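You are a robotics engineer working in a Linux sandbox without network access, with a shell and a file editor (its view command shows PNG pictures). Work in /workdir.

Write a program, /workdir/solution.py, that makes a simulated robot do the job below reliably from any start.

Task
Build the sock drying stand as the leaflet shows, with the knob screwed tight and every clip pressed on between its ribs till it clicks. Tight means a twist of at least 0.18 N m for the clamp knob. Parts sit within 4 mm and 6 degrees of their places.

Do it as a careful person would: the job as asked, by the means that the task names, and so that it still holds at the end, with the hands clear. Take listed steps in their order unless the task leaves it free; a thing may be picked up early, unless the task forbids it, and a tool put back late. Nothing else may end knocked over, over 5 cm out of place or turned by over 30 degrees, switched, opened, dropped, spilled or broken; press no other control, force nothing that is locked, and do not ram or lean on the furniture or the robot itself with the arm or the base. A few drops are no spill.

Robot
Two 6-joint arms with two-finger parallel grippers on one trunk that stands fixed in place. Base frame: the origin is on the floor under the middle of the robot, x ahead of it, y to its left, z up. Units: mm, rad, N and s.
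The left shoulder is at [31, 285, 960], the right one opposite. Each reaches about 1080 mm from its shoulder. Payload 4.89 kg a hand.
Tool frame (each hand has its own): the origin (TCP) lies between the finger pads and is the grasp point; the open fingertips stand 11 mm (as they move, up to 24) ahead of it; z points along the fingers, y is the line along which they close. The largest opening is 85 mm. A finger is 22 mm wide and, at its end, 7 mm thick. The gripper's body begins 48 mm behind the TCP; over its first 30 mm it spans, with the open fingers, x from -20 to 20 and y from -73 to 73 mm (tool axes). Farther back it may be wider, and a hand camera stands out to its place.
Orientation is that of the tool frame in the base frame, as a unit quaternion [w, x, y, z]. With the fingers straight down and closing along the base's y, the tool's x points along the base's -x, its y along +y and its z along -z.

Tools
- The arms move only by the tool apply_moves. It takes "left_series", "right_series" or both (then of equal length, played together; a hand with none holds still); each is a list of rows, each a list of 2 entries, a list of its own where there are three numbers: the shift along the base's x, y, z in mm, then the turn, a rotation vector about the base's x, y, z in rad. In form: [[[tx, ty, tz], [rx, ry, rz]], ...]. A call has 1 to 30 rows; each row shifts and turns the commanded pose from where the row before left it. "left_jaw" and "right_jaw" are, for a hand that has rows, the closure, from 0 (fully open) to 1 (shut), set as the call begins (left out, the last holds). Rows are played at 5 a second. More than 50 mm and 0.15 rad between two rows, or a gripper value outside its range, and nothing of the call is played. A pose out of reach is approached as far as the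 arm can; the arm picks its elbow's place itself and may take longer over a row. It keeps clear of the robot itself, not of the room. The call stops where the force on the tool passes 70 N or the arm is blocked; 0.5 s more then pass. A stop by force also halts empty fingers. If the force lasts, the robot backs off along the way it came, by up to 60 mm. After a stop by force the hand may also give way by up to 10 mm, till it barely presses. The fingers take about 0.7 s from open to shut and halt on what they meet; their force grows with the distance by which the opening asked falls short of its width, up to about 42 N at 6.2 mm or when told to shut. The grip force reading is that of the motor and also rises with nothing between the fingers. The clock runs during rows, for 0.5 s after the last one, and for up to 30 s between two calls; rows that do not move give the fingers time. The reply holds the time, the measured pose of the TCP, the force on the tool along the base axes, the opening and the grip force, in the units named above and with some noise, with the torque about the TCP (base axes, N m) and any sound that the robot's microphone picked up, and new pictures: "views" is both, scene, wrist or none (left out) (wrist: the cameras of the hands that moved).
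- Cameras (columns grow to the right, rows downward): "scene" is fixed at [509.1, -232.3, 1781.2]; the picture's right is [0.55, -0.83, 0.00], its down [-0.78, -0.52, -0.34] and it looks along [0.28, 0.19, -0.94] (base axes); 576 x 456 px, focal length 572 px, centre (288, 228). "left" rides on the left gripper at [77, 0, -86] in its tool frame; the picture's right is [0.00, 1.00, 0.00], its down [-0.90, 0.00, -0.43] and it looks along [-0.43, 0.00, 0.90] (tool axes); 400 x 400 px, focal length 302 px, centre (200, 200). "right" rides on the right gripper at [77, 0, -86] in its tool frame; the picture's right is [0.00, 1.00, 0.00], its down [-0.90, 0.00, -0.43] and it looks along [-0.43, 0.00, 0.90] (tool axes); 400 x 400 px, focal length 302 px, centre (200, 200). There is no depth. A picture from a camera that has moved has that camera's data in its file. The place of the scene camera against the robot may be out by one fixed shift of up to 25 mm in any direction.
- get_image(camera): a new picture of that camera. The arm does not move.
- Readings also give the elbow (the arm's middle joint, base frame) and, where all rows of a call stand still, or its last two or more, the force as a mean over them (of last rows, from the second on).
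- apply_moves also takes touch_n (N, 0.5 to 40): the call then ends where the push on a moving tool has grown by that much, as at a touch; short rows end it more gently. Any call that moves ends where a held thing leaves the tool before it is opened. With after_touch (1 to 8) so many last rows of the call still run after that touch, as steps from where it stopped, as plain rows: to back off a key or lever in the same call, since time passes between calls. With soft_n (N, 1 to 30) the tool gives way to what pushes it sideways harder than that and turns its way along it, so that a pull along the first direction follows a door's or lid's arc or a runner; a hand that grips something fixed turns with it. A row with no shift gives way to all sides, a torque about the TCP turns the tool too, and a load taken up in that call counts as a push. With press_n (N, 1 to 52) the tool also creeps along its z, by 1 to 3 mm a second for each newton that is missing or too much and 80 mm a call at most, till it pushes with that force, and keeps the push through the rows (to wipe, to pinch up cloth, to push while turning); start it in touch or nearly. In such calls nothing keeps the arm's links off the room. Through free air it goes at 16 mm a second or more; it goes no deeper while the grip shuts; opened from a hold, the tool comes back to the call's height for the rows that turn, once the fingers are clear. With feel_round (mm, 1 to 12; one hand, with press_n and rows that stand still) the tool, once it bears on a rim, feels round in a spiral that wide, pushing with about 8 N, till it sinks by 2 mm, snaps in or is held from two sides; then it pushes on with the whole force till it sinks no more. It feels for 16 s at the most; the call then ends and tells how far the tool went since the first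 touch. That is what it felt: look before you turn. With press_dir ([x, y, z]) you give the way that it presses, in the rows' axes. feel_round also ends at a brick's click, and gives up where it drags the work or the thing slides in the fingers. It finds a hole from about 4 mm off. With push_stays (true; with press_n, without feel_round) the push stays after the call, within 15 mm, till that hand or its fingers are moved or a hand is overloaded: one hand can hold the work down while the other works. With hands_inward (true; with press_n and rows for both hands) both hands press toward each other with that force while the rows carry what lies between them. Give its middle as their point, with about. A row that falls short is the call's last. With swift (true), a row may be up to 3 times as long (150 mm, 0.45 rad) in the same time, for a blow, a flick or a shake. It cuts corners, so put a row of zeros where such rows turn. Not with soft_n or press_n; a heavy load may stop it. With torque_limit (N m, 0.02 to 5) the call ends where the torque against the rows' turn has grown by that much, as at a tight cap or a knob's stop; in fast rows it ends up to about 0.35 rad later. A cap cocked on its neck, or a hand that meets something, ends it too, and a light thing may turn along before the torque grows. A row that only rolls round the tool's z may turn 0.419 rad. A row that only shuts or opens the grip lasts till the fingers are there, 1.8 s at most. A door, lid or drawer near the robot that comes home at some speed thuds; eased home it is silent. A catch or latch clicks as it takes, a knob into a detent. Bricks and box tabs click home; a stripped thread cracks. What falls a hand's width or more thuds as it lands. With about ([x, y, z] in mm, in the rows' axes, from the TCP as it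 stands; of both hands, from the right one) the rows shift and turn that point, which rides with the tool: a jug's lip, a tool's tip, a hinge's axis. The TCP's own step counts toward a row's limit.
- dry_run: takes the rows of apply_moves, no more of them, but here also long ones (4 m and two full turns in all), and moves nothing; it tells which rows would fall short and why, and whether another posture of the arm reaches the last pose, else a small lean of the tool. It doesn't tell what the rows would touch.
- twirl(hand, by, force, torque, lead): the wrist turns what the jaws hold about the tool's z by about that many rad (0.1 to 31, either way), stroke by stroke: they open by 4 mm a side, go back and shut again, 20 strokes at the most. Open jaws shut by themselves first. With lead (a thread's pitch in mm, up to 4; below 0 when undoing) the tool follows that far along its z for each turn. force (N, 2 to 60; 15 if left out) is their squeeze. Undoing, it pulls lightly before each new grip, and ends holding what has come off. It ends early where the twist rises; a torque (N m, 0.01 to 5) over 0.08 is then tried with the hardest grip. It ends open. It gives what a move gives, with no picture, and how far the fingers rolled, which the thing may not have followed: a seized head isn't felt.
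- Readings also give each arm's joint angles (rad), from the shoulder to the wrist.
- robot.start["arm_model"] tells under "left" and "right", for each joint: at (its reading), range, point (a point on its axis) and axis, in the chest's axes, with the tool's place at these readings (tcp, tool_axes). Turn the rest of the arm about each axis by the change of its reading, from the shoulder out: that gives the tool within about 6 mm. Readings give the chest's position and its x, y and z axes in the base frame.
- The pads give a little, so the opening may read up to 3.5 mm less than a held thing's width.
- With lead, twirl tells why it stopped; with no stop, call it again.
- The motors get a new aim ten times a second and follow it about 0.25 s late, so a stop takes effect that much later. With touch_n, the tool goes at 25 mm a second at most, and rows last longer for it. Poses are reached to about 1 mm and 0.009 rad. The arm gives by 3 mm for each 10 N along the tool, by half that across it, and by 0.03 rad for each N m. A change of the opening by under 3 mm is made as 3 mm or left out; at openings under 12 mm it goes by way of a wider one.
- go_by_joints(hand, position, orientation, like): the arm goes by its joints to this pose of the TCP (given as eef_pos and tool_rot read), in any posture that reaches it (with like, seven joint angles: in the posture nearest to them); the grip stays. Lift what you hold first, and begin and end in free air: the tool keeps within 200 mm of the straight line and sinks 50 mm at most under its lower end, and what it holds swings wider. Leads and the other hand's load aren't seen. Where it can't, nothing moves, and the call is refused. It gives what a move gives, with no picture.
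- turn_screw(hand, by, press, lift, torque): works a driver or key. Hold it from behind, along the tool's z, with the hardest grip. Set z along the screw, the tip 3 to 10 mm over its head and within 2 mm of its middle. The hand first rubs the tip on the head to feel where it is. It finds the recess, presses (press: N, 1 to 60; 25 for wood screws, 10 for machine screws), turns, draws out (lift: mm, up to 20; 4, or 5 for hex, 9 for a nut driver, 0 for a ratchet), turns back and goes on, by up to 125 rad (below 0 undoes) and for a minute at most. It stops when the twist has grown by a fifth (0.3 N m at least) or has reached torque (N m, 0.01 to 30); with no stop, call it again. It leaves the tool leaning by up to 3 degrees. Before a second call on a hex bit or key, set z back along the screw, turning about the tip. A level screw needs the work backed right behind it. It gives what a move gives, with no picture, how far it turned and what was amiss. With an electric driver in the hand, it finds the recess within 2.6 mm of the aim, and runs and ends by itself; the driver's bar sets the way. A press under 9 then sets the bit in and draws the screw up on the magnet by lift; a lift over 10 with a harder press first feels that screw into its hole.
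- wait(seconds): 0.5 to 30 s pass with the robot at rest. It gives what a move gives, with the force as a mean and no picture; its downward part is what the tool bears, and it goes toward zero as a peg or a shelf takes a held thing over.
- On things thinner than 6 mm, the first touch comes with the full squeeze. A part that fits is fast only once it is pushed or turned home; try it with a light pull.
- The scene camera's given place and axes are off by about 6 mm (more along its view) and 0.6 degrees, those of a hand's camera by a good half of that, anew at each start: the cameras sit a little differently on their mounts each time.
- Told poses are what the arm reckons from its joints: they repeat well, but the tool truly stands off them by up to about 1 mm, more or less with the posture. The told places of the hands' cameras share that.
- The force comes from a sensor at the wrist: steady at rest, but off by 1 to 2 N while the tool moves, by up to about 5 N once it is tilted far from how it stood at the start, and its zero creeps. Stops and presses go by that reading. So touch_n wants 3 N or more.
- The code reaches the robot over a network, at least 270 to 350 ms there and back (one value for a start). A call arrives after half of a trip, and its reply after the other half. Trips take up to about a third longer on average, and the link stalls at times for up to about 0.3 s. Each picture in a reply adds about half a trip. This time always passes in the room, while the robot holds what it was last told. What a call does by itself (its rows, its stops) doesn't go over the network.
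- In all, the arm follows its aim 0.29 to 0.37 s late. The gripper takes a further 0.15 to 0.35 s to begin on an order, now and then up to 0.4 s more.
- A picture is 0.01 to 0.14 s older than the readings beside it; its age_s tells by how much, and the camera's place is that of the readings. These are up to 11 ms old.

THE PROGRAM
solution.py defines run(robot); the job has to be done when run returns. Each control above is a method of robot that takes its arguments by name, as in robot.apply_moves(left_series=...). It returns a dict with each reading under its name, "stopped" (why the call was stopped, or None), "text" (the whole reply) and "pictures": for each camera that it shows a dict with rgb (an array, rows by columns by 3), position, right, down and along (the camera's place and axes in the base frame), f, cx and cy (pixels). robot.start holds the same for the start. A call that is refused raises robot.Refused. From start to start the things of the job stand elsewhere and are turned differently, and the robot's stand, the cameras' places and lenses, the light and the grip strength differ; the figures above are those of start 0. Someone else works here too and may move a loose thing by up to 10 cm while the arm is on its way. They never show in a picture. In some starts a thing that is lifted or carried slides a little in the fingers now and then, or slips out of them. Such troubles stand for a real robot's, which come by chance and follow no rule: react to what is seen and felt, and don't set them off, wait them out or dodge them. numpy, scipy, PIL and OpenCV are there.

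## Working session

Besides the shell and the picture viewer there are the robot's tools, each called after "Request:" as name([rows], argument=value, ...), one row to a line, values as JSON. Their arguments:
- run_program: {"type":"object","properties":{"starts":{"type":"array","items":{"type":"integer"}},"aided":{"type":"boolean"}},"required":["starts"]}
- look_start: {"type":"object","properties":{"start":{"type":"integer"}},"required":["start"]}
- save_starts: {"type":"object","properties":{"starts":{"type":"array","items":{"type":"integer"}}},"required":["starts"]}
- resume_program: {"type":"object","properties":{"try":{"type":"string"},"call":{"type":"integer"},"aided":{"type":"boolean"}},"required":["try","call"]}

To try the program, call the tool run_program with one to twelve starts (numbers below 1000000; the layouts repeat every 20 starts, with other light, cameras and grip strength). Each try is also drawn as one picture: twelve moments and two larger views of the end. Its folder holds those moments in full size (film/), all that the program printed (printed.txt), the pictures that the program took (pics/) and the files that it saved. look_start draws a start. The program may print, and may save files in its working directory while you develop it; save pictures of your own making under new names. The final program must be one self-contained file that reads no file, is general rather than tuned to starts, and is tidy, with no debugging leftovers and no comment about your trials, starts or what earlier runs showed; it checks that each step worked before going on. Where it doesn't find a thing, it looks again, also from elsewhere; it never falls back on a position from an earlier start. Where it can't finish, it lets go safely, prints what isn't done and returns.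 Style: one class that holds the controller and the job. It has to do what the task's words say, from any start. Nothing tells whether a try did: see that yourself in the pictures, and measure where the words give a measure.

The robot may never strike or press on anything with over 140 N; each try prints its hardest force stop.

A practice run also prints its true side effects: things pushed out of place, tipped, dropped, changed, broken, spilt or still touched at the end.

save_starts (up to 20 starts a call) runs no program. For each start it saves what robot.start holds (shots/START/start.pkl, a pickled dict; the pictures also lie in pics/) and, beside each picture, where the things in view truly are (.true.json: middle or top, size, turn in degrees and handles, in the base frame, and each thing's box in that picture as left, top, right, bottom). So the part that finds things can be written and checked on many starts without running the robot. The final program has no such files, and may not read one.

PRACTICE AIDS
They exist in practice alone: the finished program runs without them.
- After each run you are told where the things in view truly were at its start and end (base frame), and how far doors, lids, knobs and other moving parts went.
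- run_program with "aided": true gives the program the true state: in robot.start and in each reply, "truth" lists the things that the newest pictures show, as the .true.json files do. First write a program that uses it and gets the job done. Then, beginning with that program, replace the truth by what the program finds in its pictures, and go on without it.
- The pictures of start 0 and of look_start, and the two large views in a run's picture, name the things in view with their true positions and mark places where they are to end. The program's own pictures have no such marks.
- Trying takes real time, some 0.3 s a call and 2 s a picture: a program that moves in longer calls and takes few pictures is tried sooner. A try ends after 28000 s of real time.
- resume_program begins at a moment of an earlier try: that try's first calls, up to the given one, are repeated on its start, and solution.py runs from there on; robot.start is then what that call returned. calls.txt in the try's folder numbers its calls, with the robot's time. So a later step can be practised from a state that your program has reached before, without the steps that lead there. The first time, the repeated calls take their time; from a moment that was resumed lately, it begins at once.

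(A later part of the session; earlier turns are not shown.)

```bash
        for candidates, planner in means:
            plans = list(filter(None, map(planner, candidates)))
            if plans:
                return min(plans, key=lambda plan: plan.cost)
        self.lose(*parts)
        raise RuntimeError(f"no hand can get at the {kind}")

    def off_track(self, points, site=None):
        """How far points lie from the track along which the foot has yet to slide."""
        start, end = self.of_kind("foot")[0].pose[:3, 3], (self.site if site is None else site)[:3, 3]
        return np.min([apart(points, point) for point in np.linspace(start, end, 12)], 0) - 85

    def choose_site(self):
        """Picks a place for the stand that both hands reach all round, with the fewest parts to clear away."""
        foot = self.of_kind("foot")[0].pose
        outlines = [(thing.kind in SEATS, placed(thing.pose, part_points(thing.kind)))
                    for thing in without(self.things, *self.of_kind("foot"))]
        options = []
        for point in box(np.arange(0, 101, 15) + max(self.area[0][0] + 75, 715), np.arange(-90, 61, 15), (TABLE,)):
            cost = max(apart(point, arm.base) - 810 + 30 * arm.mirror[1] for arm in self.arms) / 20
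            for movable, points in outlines:
                track = self.off_track(points, pose(point)).min()
                cost += (max(track < 12, ramp(apart(points.mean(0), point), 210, 130)) if movable else 20 * (track < 15))
            options.append((cost, point))
        _, point = by_cost(options)[0]
        turned = (SITE_HEADING - heading_of(foot) + QUARTER / 2) % QUARTER - QUARTER / 2
        self.site = pose(point, (heading_of(foot) + turned) * Z)

    def in_the_way(self):
        """The loose parts that lie on the foot's track, or that no hand could take from under the stand."""
        fixed = finished_stand(self.site) + self.of_kind("leaflet", "batten")
        return [part for part in self.loose() if self.off_track(placed(part.pose, part_points(part.kind))).min() < 10
                or apart(middle_of(part), self.site[:3, 3]) < 260 and part.kind not in ("pole", "hub")
                and not any(station(arm, part.kind, part.pose, grasp, fixed)
                            for _, arm, grasp, _ in by_cost(self.picks(part, part.pose)) if grasp.cost < 2.5)]

    # ------------------------------------------------------------------------ handling

    def take(self, arm, part, grasp):
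        """From a pose behind it, closes the fingers on a part."""
        tool, start = part.pose @ grasp.pose, arm.tool
        behind = shifted(tool, -tool[:3, 2] * norm((tool - start)[:3, 3]))
        if np.isnan(solve(arm, [behind, tool])).any():
            raise RuntimeError(f"the {part.kind} lies out of reach")
        if self.feel_along(arm, behind, tool) < 3:
            self.move(arm, opening=0)
            if -3.5 < arm.opening - grasp.width < 2.5:
                offset = (inverse(tool) @ arm.tool)[:3, 3] * (1, 0, 1)
                arm.part, arm.grasp = part, Record(pose=grasp.pose @ pose(offset), width=grasp.width)
                return
            self.move(arm, opening=grasp.width + SLACK)
        self.move(arm, straight(arm.tool, behind, 25))
        if not self.other(arm).part:
            self.doubt(tool[:3, 3], 45)
            self.lose(part)
        raise RuntimeError(f"the fingers did not get the {part.kind}")

    def release(self, arm):
        """Lets go and draws back along the fingers.  Gives the view from there."""
        opening, arm.part = arm.grasp.width + SLACK, None
        direction = -arm.tool[:3, 2]
        back = way_out(arm, arm.tool, direction, 48, self.things, opening, None, self.spheres(self.other(arm)), 0)
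        way = straight(arm.tool, shifted(arm.tool, 60 * direction) if back is None else back, 20)
        self.move(arm, opening=opening)
        return self.move(arm, way, still=2, look=True)

    def carry_out(self, plan):
        """Picks a part up, hands it over if need be, and seats it or sets it down."""
        arm, part = plan.arm, plan.part
        stops = station(arm, part.kind, part.pose, plan.grasp, without(self.things, part))
        self.use(arm)
        before = part.pose
        self.see_lying(self.travel(arm, stops.back, plan.grasp.width + SLACK), part)
        if rows_needed([before, part.pose])[0] > 0.2:
            stops = station(arm, part.kind, part.pose, plan.grasp, without(self.things, part))
            if not stops:
                return
        self.take(arm, part, plan.grasp)
        lead = stops.above
        if plan.meeting is not None:
            arm, lead = self.hand_over(arm, plan, lead), None
        if plan.seat:
            self.seat_part(arm, plan.seat, lead)
        else:
            self.set_down(arm, plan.spot, lead)

    def hand_over(self, giver, plan, lead):
        """Passes a part to the other hand, and gives that hand."""
        part, taker = giver.part, self.other(giver)
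        self.see_held(self.travel(giver, plan.meeting @ giver.grasp.pose, lead=lead), giver)
        tool, opening = part.pose @ plan.take.pose, plan.take.width + SLACK
        back = way_out(taker, tool, -tool[:3, 2], 48, self.things, opening, None, self.spheres(giver), 0)
        if back is None:
            raise RuntimeError("the hands cannot meet")
        view = self.travel(taker, back, opening)
        if giver.opening < giver.grasp.width - 5:
            giver.part = None
            self.lose(part)
            raise RuntimeError(f"the {part.kind} slipped out of the hand")
        self.refit(view, part, OFFERED, part.pose, hiding=[Record(shape=gripper_shape(round(giver.opening)), pose=giver.tool)])
        giver.grasp.pose = inverse(part.pose) @ giver.tool
        self.take(taker, part, plan.take)
        self.release(giver)
        self.use(taker)
        return taker

    def set_down(self, arm, at, lead=None):
        part = arm.part
        stops = station(arm, part.kind, at, arm.grasp, without(self.things, part))
        above = stops.above if stops else shifted(at @ arm.grasp.pose, 70 * Z)
        self.see_held(self.travel(arm, above, lead=lead), arm)
        tool = at @ arm.grasp.pose
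        if self.feel_along(arm, shifted(tool, (above - tool)[:3, 3] * Z), shifted(tool, -3 * Z)) > 12:
            self.move(arm, straight(arm.tool, above, 25))
            self.lose(*[thing for thing in without(self.loose(), part) if distance_to(thing, [at[:3, 3]])[0] < 80])
            raise RuntimeError(f"something lies where the {part.kind} was to go")
        view = self.release(arm)
        part.pose = at
        self.see_lying(view, part)

    def seat_part(self, arm, option, lead):
        """Puts the held part into its seat, lets go, and looks whether it sits there."""
        part, where = arm.part, SEATS[arm.part.kind]
        for nudge in (0, 1.2, -1.2):
            at = seat_pose(part.kind, option.base, option.place)
            stops = seat_station(arm, part.kind, at, arm.grasp, without(self.things, part))
            if not stops:
                raise RuntimeError(f"the {part.kind} sits askew in the hand")
            view = self.travel(arm, stops.above, lead=lead)
            self.see_held(view, arm)
            if not self.see_stand(view):
                self.lose(*self.of_kind("foot"))
                raise RuntimeError("the stand is not where it was")
            at = seat_pose(part.kind, option.base, option.place)
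            tool = at @ pose(nudge * X) @ arm.grasp.pose
            over = shifted(tool, (where.entry + 6) * Z)
            self.move(arm, straight(arm.tool, over, 15), still=2)
            if self.push_home(arm, over, tool):
                break
            lead = shifted(arm.tool, (over - arm.tool)[2, 3] * Z + 8 * Z)
            self.feel_along(arm, lead)
        else:
            raise RuntimeError(f"the {part.kind} does not go into its seat")
        view = self.release(arm)
        part.pose, part.base = option.base.pose @ option.place, option.base
        self.see_stand(view)
        if not self.shows_seated(view, part):
            part.base = None
            self.lose(part)
            raise RuntimeError(f"the {part.kind} did not stay in its seat")

    def push_home(self, arm, over, tool):
        """Lowers the held part into its seat.  Tells whether it went all the way, a clip with its click."""
        def height():
            return (arm.tool - tool)[2, 3]

        arm.clicked, down = False, dict(press_dir=[0, 0, -1])
        self.feel_along(arm, over, shifted(tool, -5 * Z), step=4)
        allowed = 3.5 if arm.part.kind == "knob" else 7
        if height() > allowed:
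            self.move(arm, still=3, press_n=10, feel_round=3, **down)
        if height() > allowed or arm.part.kind not in ("blue", "yellow"):
            return height() <= allowed
        for force in (13, 22, 32):
            if not arm.clicked:
                self.move(arm, still=3, press_n=force, **down)
        return arm.clicked

    def slide_foot(self):
        """Draws the foot by its socket to the stand's site."""
        foot = self.of_kind("foot")[0]
        things = without(self.things, foot)
        for _, arm, grasp, _ in by_cost(self.picks(foot, foot.pose)):
            start, end = foot.pose @ grasp.pose, self.site @ grasp.pose
            joints, opening = solve(arm, straight(start, end, 20), SPARE), grasp.width + SLACK
            back = way_out(arm, start, -start[:3, 2], 72, self.things, opening)
            if back is not None and np.isfinite(joints).all() and clearance(body(arm, joints, opening), things).min() > 5:
                break
        else:
            raise RuntimeError("no hand can slide the foot")
        self.use(arm)
        self.see_lying(self.travel(arm, back, opening), foot)
        self.take(arm, foot, grasp)
        self.move(arm, straight(arm.tool, self.site @ arm.grasp.pose, 14), still=2)
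        view = self.release(arm)
        foot.pose = pose(foot.pose[:3, 3] * (1, 1, 0) + TABLE * Z, heading_of(foot.pose) * Z)
        self.see_lying(view, foot)

    def tighten(self):
        """Screws the knob down stroke by stroke, till it resists with the twist that is wanted."""
        knob, swing = self.of_kind("knob")[0], 2.8
        arm = min(self.arms, key=lambda arm: apart(arm.base, knob.pose[:3, 3]) - 30 * (arm is self.busy))
        grasp = next(grasp for grasp in grasps("knob", np.eye(4), -np.inf) if grasp.final)
        tools = [pose(knob.pose[:3, 3], k * QUARTER * Z) @ grasp.pose for k in range(4)]
        tool, joints = min(zip(tools, solve(arm, tools)), key=lambda pair: np.nan_to_num(abs(pair[1][5]), nan=9))
        tool = tool @ pose(rotation=(-swing - arm.mirror[1] * joints[5]) * Z)
        opening, turned = grasp.width + SLACK, 0.0
        self.use(arm)
        self.travel(arm, shifted(tool, 45 * Z), opening, look=False)
        if self.feel_along(arm, tool) > 3:
            raise RuntimeError("the fingers do not get round the knob")

        def rolls(start, end, step):
            angles = np.linspace(start, end, int(abs(end - start) / step) + 2)
            return [tool @ pose(rotation=angle * Z) for angle in angles]

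        for _ in range(12):
            idle = self.reply[f"{arm.name}_wrist_torque"][2]
            self.move(arm, opening=0)
            if abs(arm.opening - grasp.width) > 4:
                self.move(arm, opening=opening)
                raise RuntimeError("the fingers did not get the knob")
            tool = shifted(tool, -PITCH * swing / np.pi * Z * (turned < THREAD / PITCH * 2 * np.pi))
            self.move(arm, rolls(0, 2 * swing, ROW_ROLL if turned < 26 else 0.1), still=0, torque_limit=TIGHT)
            angle = arm.mirror[1] * arm.joints[5] + swing
            turned += angle
            twist = abs(self.reply[f"{arm.name}_wrist_torque"][2] - idle)
            if self.reply["stopped"] and turned > 25:
                self.tight = True
                break
            self.move(arm, opening=opening)
            self.move(arm, rolls(angle, 0, ROW_ROLL))
        arm.grasp = grasp
        view = self.release(arm)
        if not self.tight:
            raise RuntimeError("the knob does not get tight")
        self.square_up(knob)
        self.see_stand(view)

    def square_up(self, knob):
        """The tight knob has pressed the hub and the arms level."""
        for part in self.of_kind("pole", "hub", "arm"):
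            height = PLAY[part.kind][0]
            level = pose(placed(part.pose, height * Z) - height * Z, heading_of(part.pose) * Z)
            self.displace(part, level @ inverse(part.pose))
        knob.pose = knob.base.pose @ pose(216 * Z)

    def inspect(self):
        """Looks the finished stand over from above; a clip that is gone has to be found again."""
        view = self.look_at(middle_of(self.of_kind("hub")[0]), 250)
        if view and self.see_stand(view):
            for clip in self.of_kind("blue", "yellow"):
                if not self.shows_seated(view, clip):
                    clip.base = None
                    self.lose(clip)
        self.inspected = not self.lost

    # ------------------------------------------------------------------------ the course of the job

    def step(self):
        """Does the next thing that is due.  Tells whether there was any."""
        holder = next((arm for arm in self.arms if arm.part), None)
        due = [kind for kind in SEATS if self.loose(kind)]
        if self.area is None:
            self.survey()
        elif holder:
            self.put_away(holder)
        elif self.lost:
            self.search()
        elif self.site is None:
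            self.choose_site()
        elif "pole" in due and self.clear_site():
            pass
        elif not self.tight and set(due) <= {"blue", "yellow"}:
            self.tighten()
        elif due:
            self.carry_out(self.plan(due[0]))
        elif not self.inspected:
            self.inspect()
        else:
            return False
        return True

    def clear_site(self):
        """Moves one part out of the way, or else the foot to its site.  Tells whether there was need."""
        for part in self.in_the_way():
            plan = self.plan_set_down(part, self.picks(part, part.pose))
            if plan:
                self.carry_out(plan)
                return True
        foot = self.of_kind("foot")[0]
        if apart(foot.pose[:3, 3], self.site[:3, 3]) > 10 or norm(turn_between(foot.pose, self.site)) > 0.12:
            self.slide_foot()
            return True
        return False

    def put_away(self, arm):
        """Frees a hand of the part that a setback has left in it."""
        plan = arm.part.kind != "foot" and self.plan_set_down(arm.part, [(0, arm, arm.grasp, arm.joints)])
        if plan:
            self.use(arm)
            self.set_down(arm, plan.spot)
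        else:
            self.let_go(arm)

    def let_go(self, arm):
        """Lowers a held part till something bears it, and opens the hand."""
        part = arm.part
        self.feel_along(arm, shifted(arm.tool, (TABLE - 3 - placed(part.pose, part.shape.corners)[:, 2].min()) * Z))
        self.release(arm)
        self.lose(part)

    def attempt(self, action, *arguments):
        """Gives an action's result, or counts a setback and gives True."""
        try:
            return action(*arguments)
        except (RuntimeError, self.robot.Refused) as trouble:
            print(f"Setback: {trouble}.")
            self.setbacks += 1
            return True

    def build(self):
        for _ in range(MOST_STEPS):
            setbacks = self.setbacks
            if not self.attempt(self.step) or self.setbacks >= MOST_SETBACKS:
                break
            for arm in self.arms * (self.setbacks > setbacks):
                self.attempt(self.back_off, arm)
        for arm in self.arms:
            if arm.part:
                self.attempt(self.let_go, arm)
            self.attempt(self.back_off, arm)
            self.attempt(self.park, arm)
        undone = [f"{missing} x {kind}" for kind in SEATS
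                  if (missing := COUNTS[kind] - sum(bool(part.base) for part in self.of_kind(kind)))]
        undone += ["the knob is not tight"] * (not self.tight)
        print("Not done: " + ", ".join(undone) + "." if undone else "The stand is built.")


def run(robot):
    StandBuilder(robot).build()
EOF
python3 - <<'EOF'
p='/workdir/src/c_plan.py'; s=open(p).read()
s=s.replace("mount=0 * X, part=None)","mount=0 * X, part=None, clicked=False)")
s=s.replace('''def seat(base,''','''def hands_fit(first, second):
    """Whether two open hands can be at these grasps of one part at the same time."""
    a, b = (hand_spheres(round(grasp.width + SLACK)) for grasp in (first, second))
    return (cdist(placed(first.pose, a[:, :3]), placed(second.pose, b[:, :3])) - a[:, 3:] - b[:, 3]).min() > 2


def seat(base,''')
s=s.replace('''
# The height at which a part pivots''','''
# The rests in which a part may be set down, each with the number of regrasps that it then still needs.
SET_DOWN = {kind: list(zip(ranks, RESTS[kind])) for kind, ranks in dict(
    pole=(0,), hub=(0, 1), knob=(0, 2, 1), arm=(1, 1, 0), blue=(0, 1), yellow=(0, 1)).items()}
SITE_HEADING = -13 * DEGREE    # the stand's arms then lie aslant to the reach of both hands

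# The height at which a part pivots''')
open(p,'w').write(s)
EOF
cat > build.sh <<'EOF'
#!/bin/sh
# usage: build.sh [dev]
cd /workdir; cat src/[a-d]_*.py > tmp/clean.py
if [ "$1" = dev ]; then cat tmp/clean.py my/footer.py > solution.py; else cp tmp/clean.py solution.py; fi
python3 -m py_compile solution.py && wc -l solution.py
EOF
chmod +x build.sh; python3 --version
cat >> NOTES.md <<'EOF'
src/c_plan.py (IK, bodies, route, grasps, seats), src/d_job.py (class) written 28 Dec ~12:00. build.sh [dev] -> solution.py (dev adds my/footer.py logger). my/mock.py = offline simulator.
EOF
```

```text
Python 3.13.15
```

```bash
cd /workdir && ls -la . src my tmp runs | head -120 && cat build.sh && wc -l src/* my/*
```

```text
.:
total 52
drwxr-xr-x  9 agent agent 4096 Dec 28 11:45 .
drwxr-xr-x 22 root  root  4096 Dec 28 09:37 ..
-rwxr-xr-x  1 agent agent  242 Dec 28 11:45 build.sh
drwxr-xr-x  2 agent agent 4096 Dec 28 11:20 my
drwxr-xr-x  2 agent agent 4096 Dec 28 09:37 pics
drwxr-xr-x 27 agent agent 4096 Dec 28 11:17 runs
drwxr-xr-x 22 agent agent 4096 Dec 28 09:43 shots
-rw-r--r--  1 agent agent 4310 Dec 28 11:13 solution.py
drwxr-xr-x  2 agent agent 4096 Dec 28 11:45 src
drwxr-xr-x  3 agent agent 4096 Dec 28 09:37 start0
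drwxr-xr-x  2 agent agent 4096 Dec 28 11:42 tmp

my:
total 14216
drwxr-xr-x 2 agent agent    4096 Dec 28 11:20 .
drwxr-xr-x 9 agent agent    4096 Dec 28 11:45 ..
-rw-r--r-- 1 agent agent 3412682 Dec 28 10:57 a.png
-rw-r--r-- 1 agent agent  859876 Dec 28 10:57 b.png
-rw-r--r-- 1 agent agent    2958 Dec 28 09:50 base.py
-rw-r--r-- 1 agent agent    2221 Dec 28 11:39 dev.py
-rw-r--r-- 1 agent agent    1090 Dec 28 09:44 e1.py
-rw-r--r-- 1 agent agent    3639 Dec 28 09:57 e2.py
-rw-r--r-- 1 agent agent    1621 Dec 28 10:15 e3.py
-rw-r--r-- 1 agent agent    5324 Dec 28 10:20 e4.py
-rw-r--r-- 1 agent agent    1352 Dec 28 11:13 e5.py
-rw-r--r-- 1 agent agent     585 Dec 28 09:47 mont.py
-rw-r--r-- 1 agent agent    1409 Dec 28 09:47 rect.py
-rw-r--r-- 1 agent agent 2252834 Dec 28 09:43 s0.png
-rw-r--r-- 1 agent agent 2387249 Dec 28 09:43 scenes0.png
-rw-r--r-- 1 agent agent 2313599 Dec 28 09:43 scenes1.png
-rw-r--r-- 1 agent agent 2439187 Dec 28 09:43 scenes2.png
-rw-r--r-- 1 agent agent  828903 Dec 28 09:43 scenes3.png

runs:
total 108
drwxr-xr-x 27 agent agent 4096 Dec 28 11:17 .
drwxr-xr-x  9 agent agent 4096 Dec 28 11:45 ..
drwxr-xr-x  3 agent agent 4096 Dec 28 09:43 002_start1
drwxr-xr-x  4 agent agent 4096 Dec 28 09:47 003_start0
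drwxr-xr-x  4 agent agent 4096 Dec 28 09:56 004_start18
drwxr-xr-x  4 agent agent 4096 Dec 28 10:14 005_start18
drwxr-xr-x  4 agent agent 4096 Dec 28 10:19 006_start0
drwxr-xr-x  4 agent agent 4096 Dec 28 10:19 006_start11
drwxr-xr-x  4 agent agent 4096 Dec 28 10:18 006_start17
drwxr-xr-x  4 agent agent 4096 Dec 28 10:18 006_start4
drwxr-xr-x  4 agent agent 4096 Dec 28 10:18 006_start6
drwxr-xr-x  4 agent agent 4096 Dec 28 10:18 006_start9
drwxr-xr-x  4 agent agent 4096 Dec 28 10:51 007_start38
drwxr-xr-x  4 agent agent 4096 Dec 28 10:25 007_start58
drwxr-xr-x  4 agent agent 4096 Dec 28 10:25 007_start78
drwxr-xr-x  4 agent agent 4096 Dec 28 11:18 008_start20
drwxr-xr-x  4 agent agent 4096 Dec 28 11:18 008_start21
drwxr-xr-x  4 agent agent 4096 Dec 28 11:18 008_start22
drwxr-xr-x  4 agent agent 4096 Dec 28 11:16 008_start23
drwxr-xr-x  4 agent agent 4096 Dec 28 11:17 008_start24
drwxr-xr-x  4 agent agent 4096 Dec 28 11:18 008_start25
drwxr-xr-x  4 agent agent 4096 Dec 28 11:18 008_start26
drwxr-xr-x  4 agent agent 4096 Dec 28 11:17 008_start27
drwxr-xr-x  4 agent agent 4096 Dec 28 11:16 008_start29
drwxr-xr-x  4 agent agent 4096 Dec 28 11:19 008_start32
drwxr-xr-x  4 agent agent 4096 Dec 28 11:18 008_start34
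drwxr-xr-x  4 agent agent 4096 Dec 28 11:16 008_start37

src:
total 100
drwxr-xr-x 2 agent agent  4096 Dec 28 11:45 .
drwxr-xr-x 9 agent agent  4096 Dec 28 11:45 ..
-rw-r--r-- 1 agent agent  8734 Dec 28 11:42 a_geom.py
-rw-r--r-- 1 agent agent 21975 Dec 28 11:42 b_vision.py
-rw-r--r-- 1 agent agent 15393 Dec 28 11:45 c_plan.py
-rw-r--r-- 1 agent agent 40216 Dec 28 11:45 d_job.py

tmp:
total 6000
drwxr-xr-x 2 agent agent    4096 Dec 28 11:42 .
drwxr-xr-x 9 agent agent    4096 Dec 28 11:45 ..
-rw-r--r-- 1 agent agent 3037428 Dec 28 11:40 a.png
-rw-r--r-- 1 agent agent 3057663 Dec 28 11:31 b.png
-rw-r--r-- 1 agent agent     408 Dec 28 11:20 t1.py
-rw-r--r-- 1 agent agent     648 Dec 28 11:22 t2.py
-rw-r--r-- 1 agent agent    1372 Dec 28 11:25 t3.py
-rw-r--r-- 1 agent agent    1089 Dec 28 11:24 t4.py
-rw-r--r-- 1 agent agent    1577 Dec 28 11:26 t5.py
-rw-r--r-- 1 agent agent    1347 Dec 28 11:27 t6.py
-rw-r--r-- 1 agent agent     915 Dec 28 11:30 t7.py
-rw-r--r-- 1 agent agent    1362 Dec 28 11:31 t8.py
-rw-r--r-- 1 agent agent     477 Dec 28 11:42 t9.py
#!/bin/sh
# usage: build.sh [dev]
cd /workdir; cat src/[a-d]_*.py > tmp/clean.py
if [ "$1" = dev ]; then cat tmp/clean.py my/footer.py > solution.py; else cp tmp/clean.py solution.py; fi
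python3 -m py_compile solution.py && wc -l solution.py
     209 src/a_geom.py
     392 src/b_vision.py
     293 src/c_plan.py
     747 src/d_job.py
   15380 my/a.png
    6322 my/b.png
      57 my/base.py
      44 my/dev.py
      27 my/e1.py
      74 my/e2.py
      25 my/e3.py
      88 my/e4.py
      24 my/e5.py
      11 my/mont.py
      25 my/rect.py
   12301 my/s0.png
    8062 my/scenes0.png
    9044 my/scenes1.png
    8459 my/scenes2.png
    2798 my/scenes3.png
   64382 total
```

```bash
cd /workdir && cat src/a_geom.py
```

```text
"""Builds the sock drying stand of the leaflet.

Foot, pole, hub, four arms, knob, blue clips on the inner slots, yellow clips on the outer ones.
Every thing is a model of convex solids that is fitted to the hand cameras' pictures.  A planner
chooses hands and grasps, with a set-down or a handover where one grasp will not do.
Lengths are in mm, angles in rad, and poses are 4 x 4 matrices in the base frame.
"""
import functools
import itertools
from types import SimpleNamespace as Record

import cv2
import numpy as np
from scipy.spatial import ConvexHull
from scipy.spatial.distance import cdist
from scipy.spatial.transform import Rotation

cv2.setNumThreads(1)

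# ---------------------------------------------------------------------------- geometry

X, Y, Z = np.eye(3)
QUARTER = np.pi / 2
DEGREE = np.pi / 180
TABLE = 740.0
HANDS = ("left", "right")
norm = np.linalg.norm


def turn(vector):
    return cv2.Rodrigues(np.array(vector, float))[0]


def turn_between(start, end):
    """The rotation vector, in base axes, that turns one pose into another."""
    return Rotation.from_matrix(end[:3, :3] @ start[:3, :3].T).as_rotvec()


def pose(place=(0, 0, 0), rotation=(0, 0, 0)):
    """A pose from a place and a rotation vector or matrix."""
    result = np.eye(4)
    result[:3, :3] = rotation if np.ndim(rotation) == 2 else turn(rotation)
    result[:3, 3] = place
    return result


def shifted(start, shift):
    return pose(start[:3, 3] + shift, start[:3, :3])


def inverse(at):
    return pose(-at[:3, 3] @ at[:3, :3], at[:3, :3].T)


def placed(at, points):
    return np.asarray(points, float) @ at[:3, :3].T + at[:3, 3]


def unit(vector):
    return vector / norm(vector, axis=-1, keepdims=True)


def heading_of(at):
    return np.arctan2(at[1, 0] - at[0, 1], at[0, 0] + at[1, 1])


def apart(a, b):
    """The level distance between points."""
    return norm((np.asarray(a) - b)[..., :2], axis=-1)


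def tool_axes(pointing, closing):
    return np.column_stack([np.cross(closing, pointing), closing, pointing])


def box(xs, ys, zs):
    return np.array(list(itertools.product(xs, ys, zs)), float)


def square(half, zs):
    return box((-half, half), (-half, half), zs)


def drum(radius, zs, sides):
    angles = np.arange(sides) * 2 * np.pi / sides
    return np.array([(radius * np.cos(a), radius * np.sin(a), z) for z in zs for a in angles])


def slab(half, outline):
    """A solid of an outline in (y, z) that reaches equally far to both sides along x."""
    return np.array([(x, y, z) for x in (-half, half) for y, z in outline], float)


def rectangle(x, y, half_x, half_y, z):
    return np.array([(x + a * half_x, y + b * half_y, z)
                     for a, b in ((1, 1), (-1, 1), (-1, -1), (1, -1))], float)


def make_shape(solids, rims=()):
    """A union of convex solids (colour, corners), with the rims (colour, loop, facing) of holes.

    Each edge keeps the two planes that meet in it and a point on its near side.  A rim's
    second plane faces no camera, so that it counts as an outline whenever its face is seen.
    """
    planes, edges = [], []
    for colour, corners in solids:
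        faces = ConvexHull(corners).equations
        faces = faces[np.unique(faces.round(3) + 0.0, axis=0, return_index=True)[1]]
        planes.append(faces)
        touches = np.abs(corners @ faces[:, :3].T + faces[:, 3]) < 1e-2
        for i, j in zip(*np.nonzero(np.triu(touches.astype(int) @ touches.T > 1, 1))):
            first, second = faces[touches[i] & touches[j]][:2]
            edges.append((corners[i], corners[j], first, second, corners.mean(0), colour, False))
    for colour, loop, facing in rims:
        for a, b in zip(loop, np.roll(loop, -1, 0)):
            edges.append((a, b, np.append(facing, -facing @ a), (0, 0, 0, -1),
                          a + b - loop.mean(0), colour, True))
    most = max(map(len, planes))
    corners = np.vstack([points for _, points in solids])
    middle = (corners.min(0) + corners.max(0)) / 2
    names = ("a", "b", "first", "second", "near", "colour", "rim")
    return Record(
        colours=np.array([colour for colour, _ in solids]), corners=corners,
        splits=np.cumsum([len(points) for _, points in solids])[:-1],
        planes=np.array([np.pad(faces, ((0, most - len(faces)), (0, 0)), "edge") for faces in planes]),
        edges=Record(**dict(zip(names, map(np.array, zip(*edges))))),
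        middle=middle, half=corners.max(0) - middle, radius=norm(corners - middle, axis=1).max())


def distance_to(thing, points):
    """A lower bound of each point's distance from a thing, negative within it."""
    shape, local = thing.shape, placed(inverse(thing.pose), points)
    by_faces = (shape.planes[..., :3] @ local.T + shape.planes[..., 3:]).max(1).min(0)
    by_box = norm(np.maximum(np.abs(local - shape.middle) - shape.half, 0), axis=1)
    return np.where(by_box > 0, np.maximum(by_faces, by_box), by_faces)


def middle_of(thing):
    return placed(thing.pose, thing.shape.middle)


# ---------------------------------------------------------------------------- the things

BATTEN_TOP = 24.0
DISC_TOP = 11.0


def clip_shape(colour):
    leg = ([(6.5, 34), (10.5, 34), (10.5, 48), (6.5, 48)],
           [(8.5, 0), (13.4, 0), (15.8, 23), (15.8, 29.76), (10.5, 34), (6.5, 34), (6.5, 30)],
           [(18.3, 0), (23, 0), (23, 24), (15.8, 29.76), (15.8, 23)])
    return make_shape([(colour, box((-8, 8), (-10.5, 10.5), (48, 53)))]
                      + [(colour, slab(8, [(side * y, z) for y, z in outline]))
                         for outline in leg for side in (1, -1)])


SHAPES = dict(
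    foot=make_shape([("grey", drum(85, (0, DISC_TOP), 32)), ("grey", square(16, (DISC_TOP, 44)))],
                    [("grey", rectangle(0, 0, 8.5, 8.5, 44), Z)]),
    pole=make_shape([("mirror", square(8, (0, 201))), ("steel", drum(4, (201, 231), 8)),
                     ("white", box((-8.1, -7.9), (-8, 8), (0, 201))),
                     ("teal", square(13, (32, 38))), ("teal", square(13, (172, 178)))]),
    hub=make_shape([("teal", square(29, (0, 24)))],
                   [("teal", rectangle(*hole, z), facing) for z, facing in ((24, Z), (0, -Z))
                    for hole in ((0, 0, 8.5, 8.5), (20, 0, 4.5, 5.5), (-20, 0, 4.5, 5.5),
                                 (0, 20, 5.5, 4.5), (0, -20, 5.5, 4.5))]),
    arm=make_shape([("white", box((-6, 130), (-6, 6), (0, 14))),
                    ("white", np.vstack([box((-4, 4), (-5, 5), (0, -16)), box((-2.5, 2.5), (-3.5, 3.5), (-20,))]))]
                   + [("white", box((x - 1, x + 1), (-6, 6), (14, 17))) for x in (41.7, 62.2, 98, 118.3)]),
    knob=make_shape([("teal", drum(24.2, (0, 4), 24)), ("teal", drum(16.3, (4, 22), 24))]
                    + [("teal", box((-18, 18), (-1.8, 1.8), (4, 22)) @ turn(k * QUARTER / 2 * Z)) for k in range(4)],
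                    [("teal", drum(4.25, (z,), 8), facing) for z, facing in ((22, Z), (0, -Z))]),
    blue=clip_shape("blue"),
    yellow=clip_shape("yellow"),
    batten=make_shape([("tan", box((-35, 35), (-90, 90), (0, BATTEN_TOP)))]),
    leaflet=make_shape([("white", np.vstack([box((0, 200), (-210, 210), (0,)), box((100,), (-210, 210), (266,))]))]))


def make_thing(kind, at):
    """A thing; once it is built into the stand, base is the part that bears it."""
    return Record(kind=kind, shape=SHAPES[kind], pose=at, base=None)


def without(things, *unwanted):
    return [thing for thing in things if not any(thing is other for other in unwanted)]


def lying(kind, rotation):
    """The pose of a part that is so turned and lies on the table, its middle over the origin."""
    shape, at = SHAPES[kind], pose(rotation=rotation)
    x, y, _ = placed(at, shape.middle)
    return shifted(at, (-x, -y, TABLE - placed(at, shape.corners)[:, 2].min()))


def fingertip(opening):
    """How far the fingertips stand ahead of the TCP."""
    return np.sqrt(57.1 ** 2 - (opening / 2 - 4.9) ** 2) - 32.5


@functools.lru_cache(maxsize=None)
def gripper_shape(opening):
    """The fingers as they hide things from the hand's own camera."""
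    inner, tip = opening / 2, fingertip(opening)
    outlines = ((11, [(inner, tip), (inner + 7.5, tip), (inner + 7.5, tip - 37.5), (inner, tip - 37.5)]),
                (9, [(inner + 7, tip - 2), (inner + 16, tip - 12), (inner + 18, tip - 37), (inner + 7, tip - 37)]),
                (15, [(inner + 1, tip - 36), (inner + 18, tip - 28), (inner + 33, tip - 50), (inner + 1, tip - 52)]),
                (21, [(inner + 1, tip - 42), (inner + 33, tip - 46), (74, -78), (60, -100), (5, -100), (5, -85)]))
    return make_shape([("dark", slab(half, [(side * y, z) for y, z in outline]))
                       for half, outline in outlines for side in (1, -1)])
```

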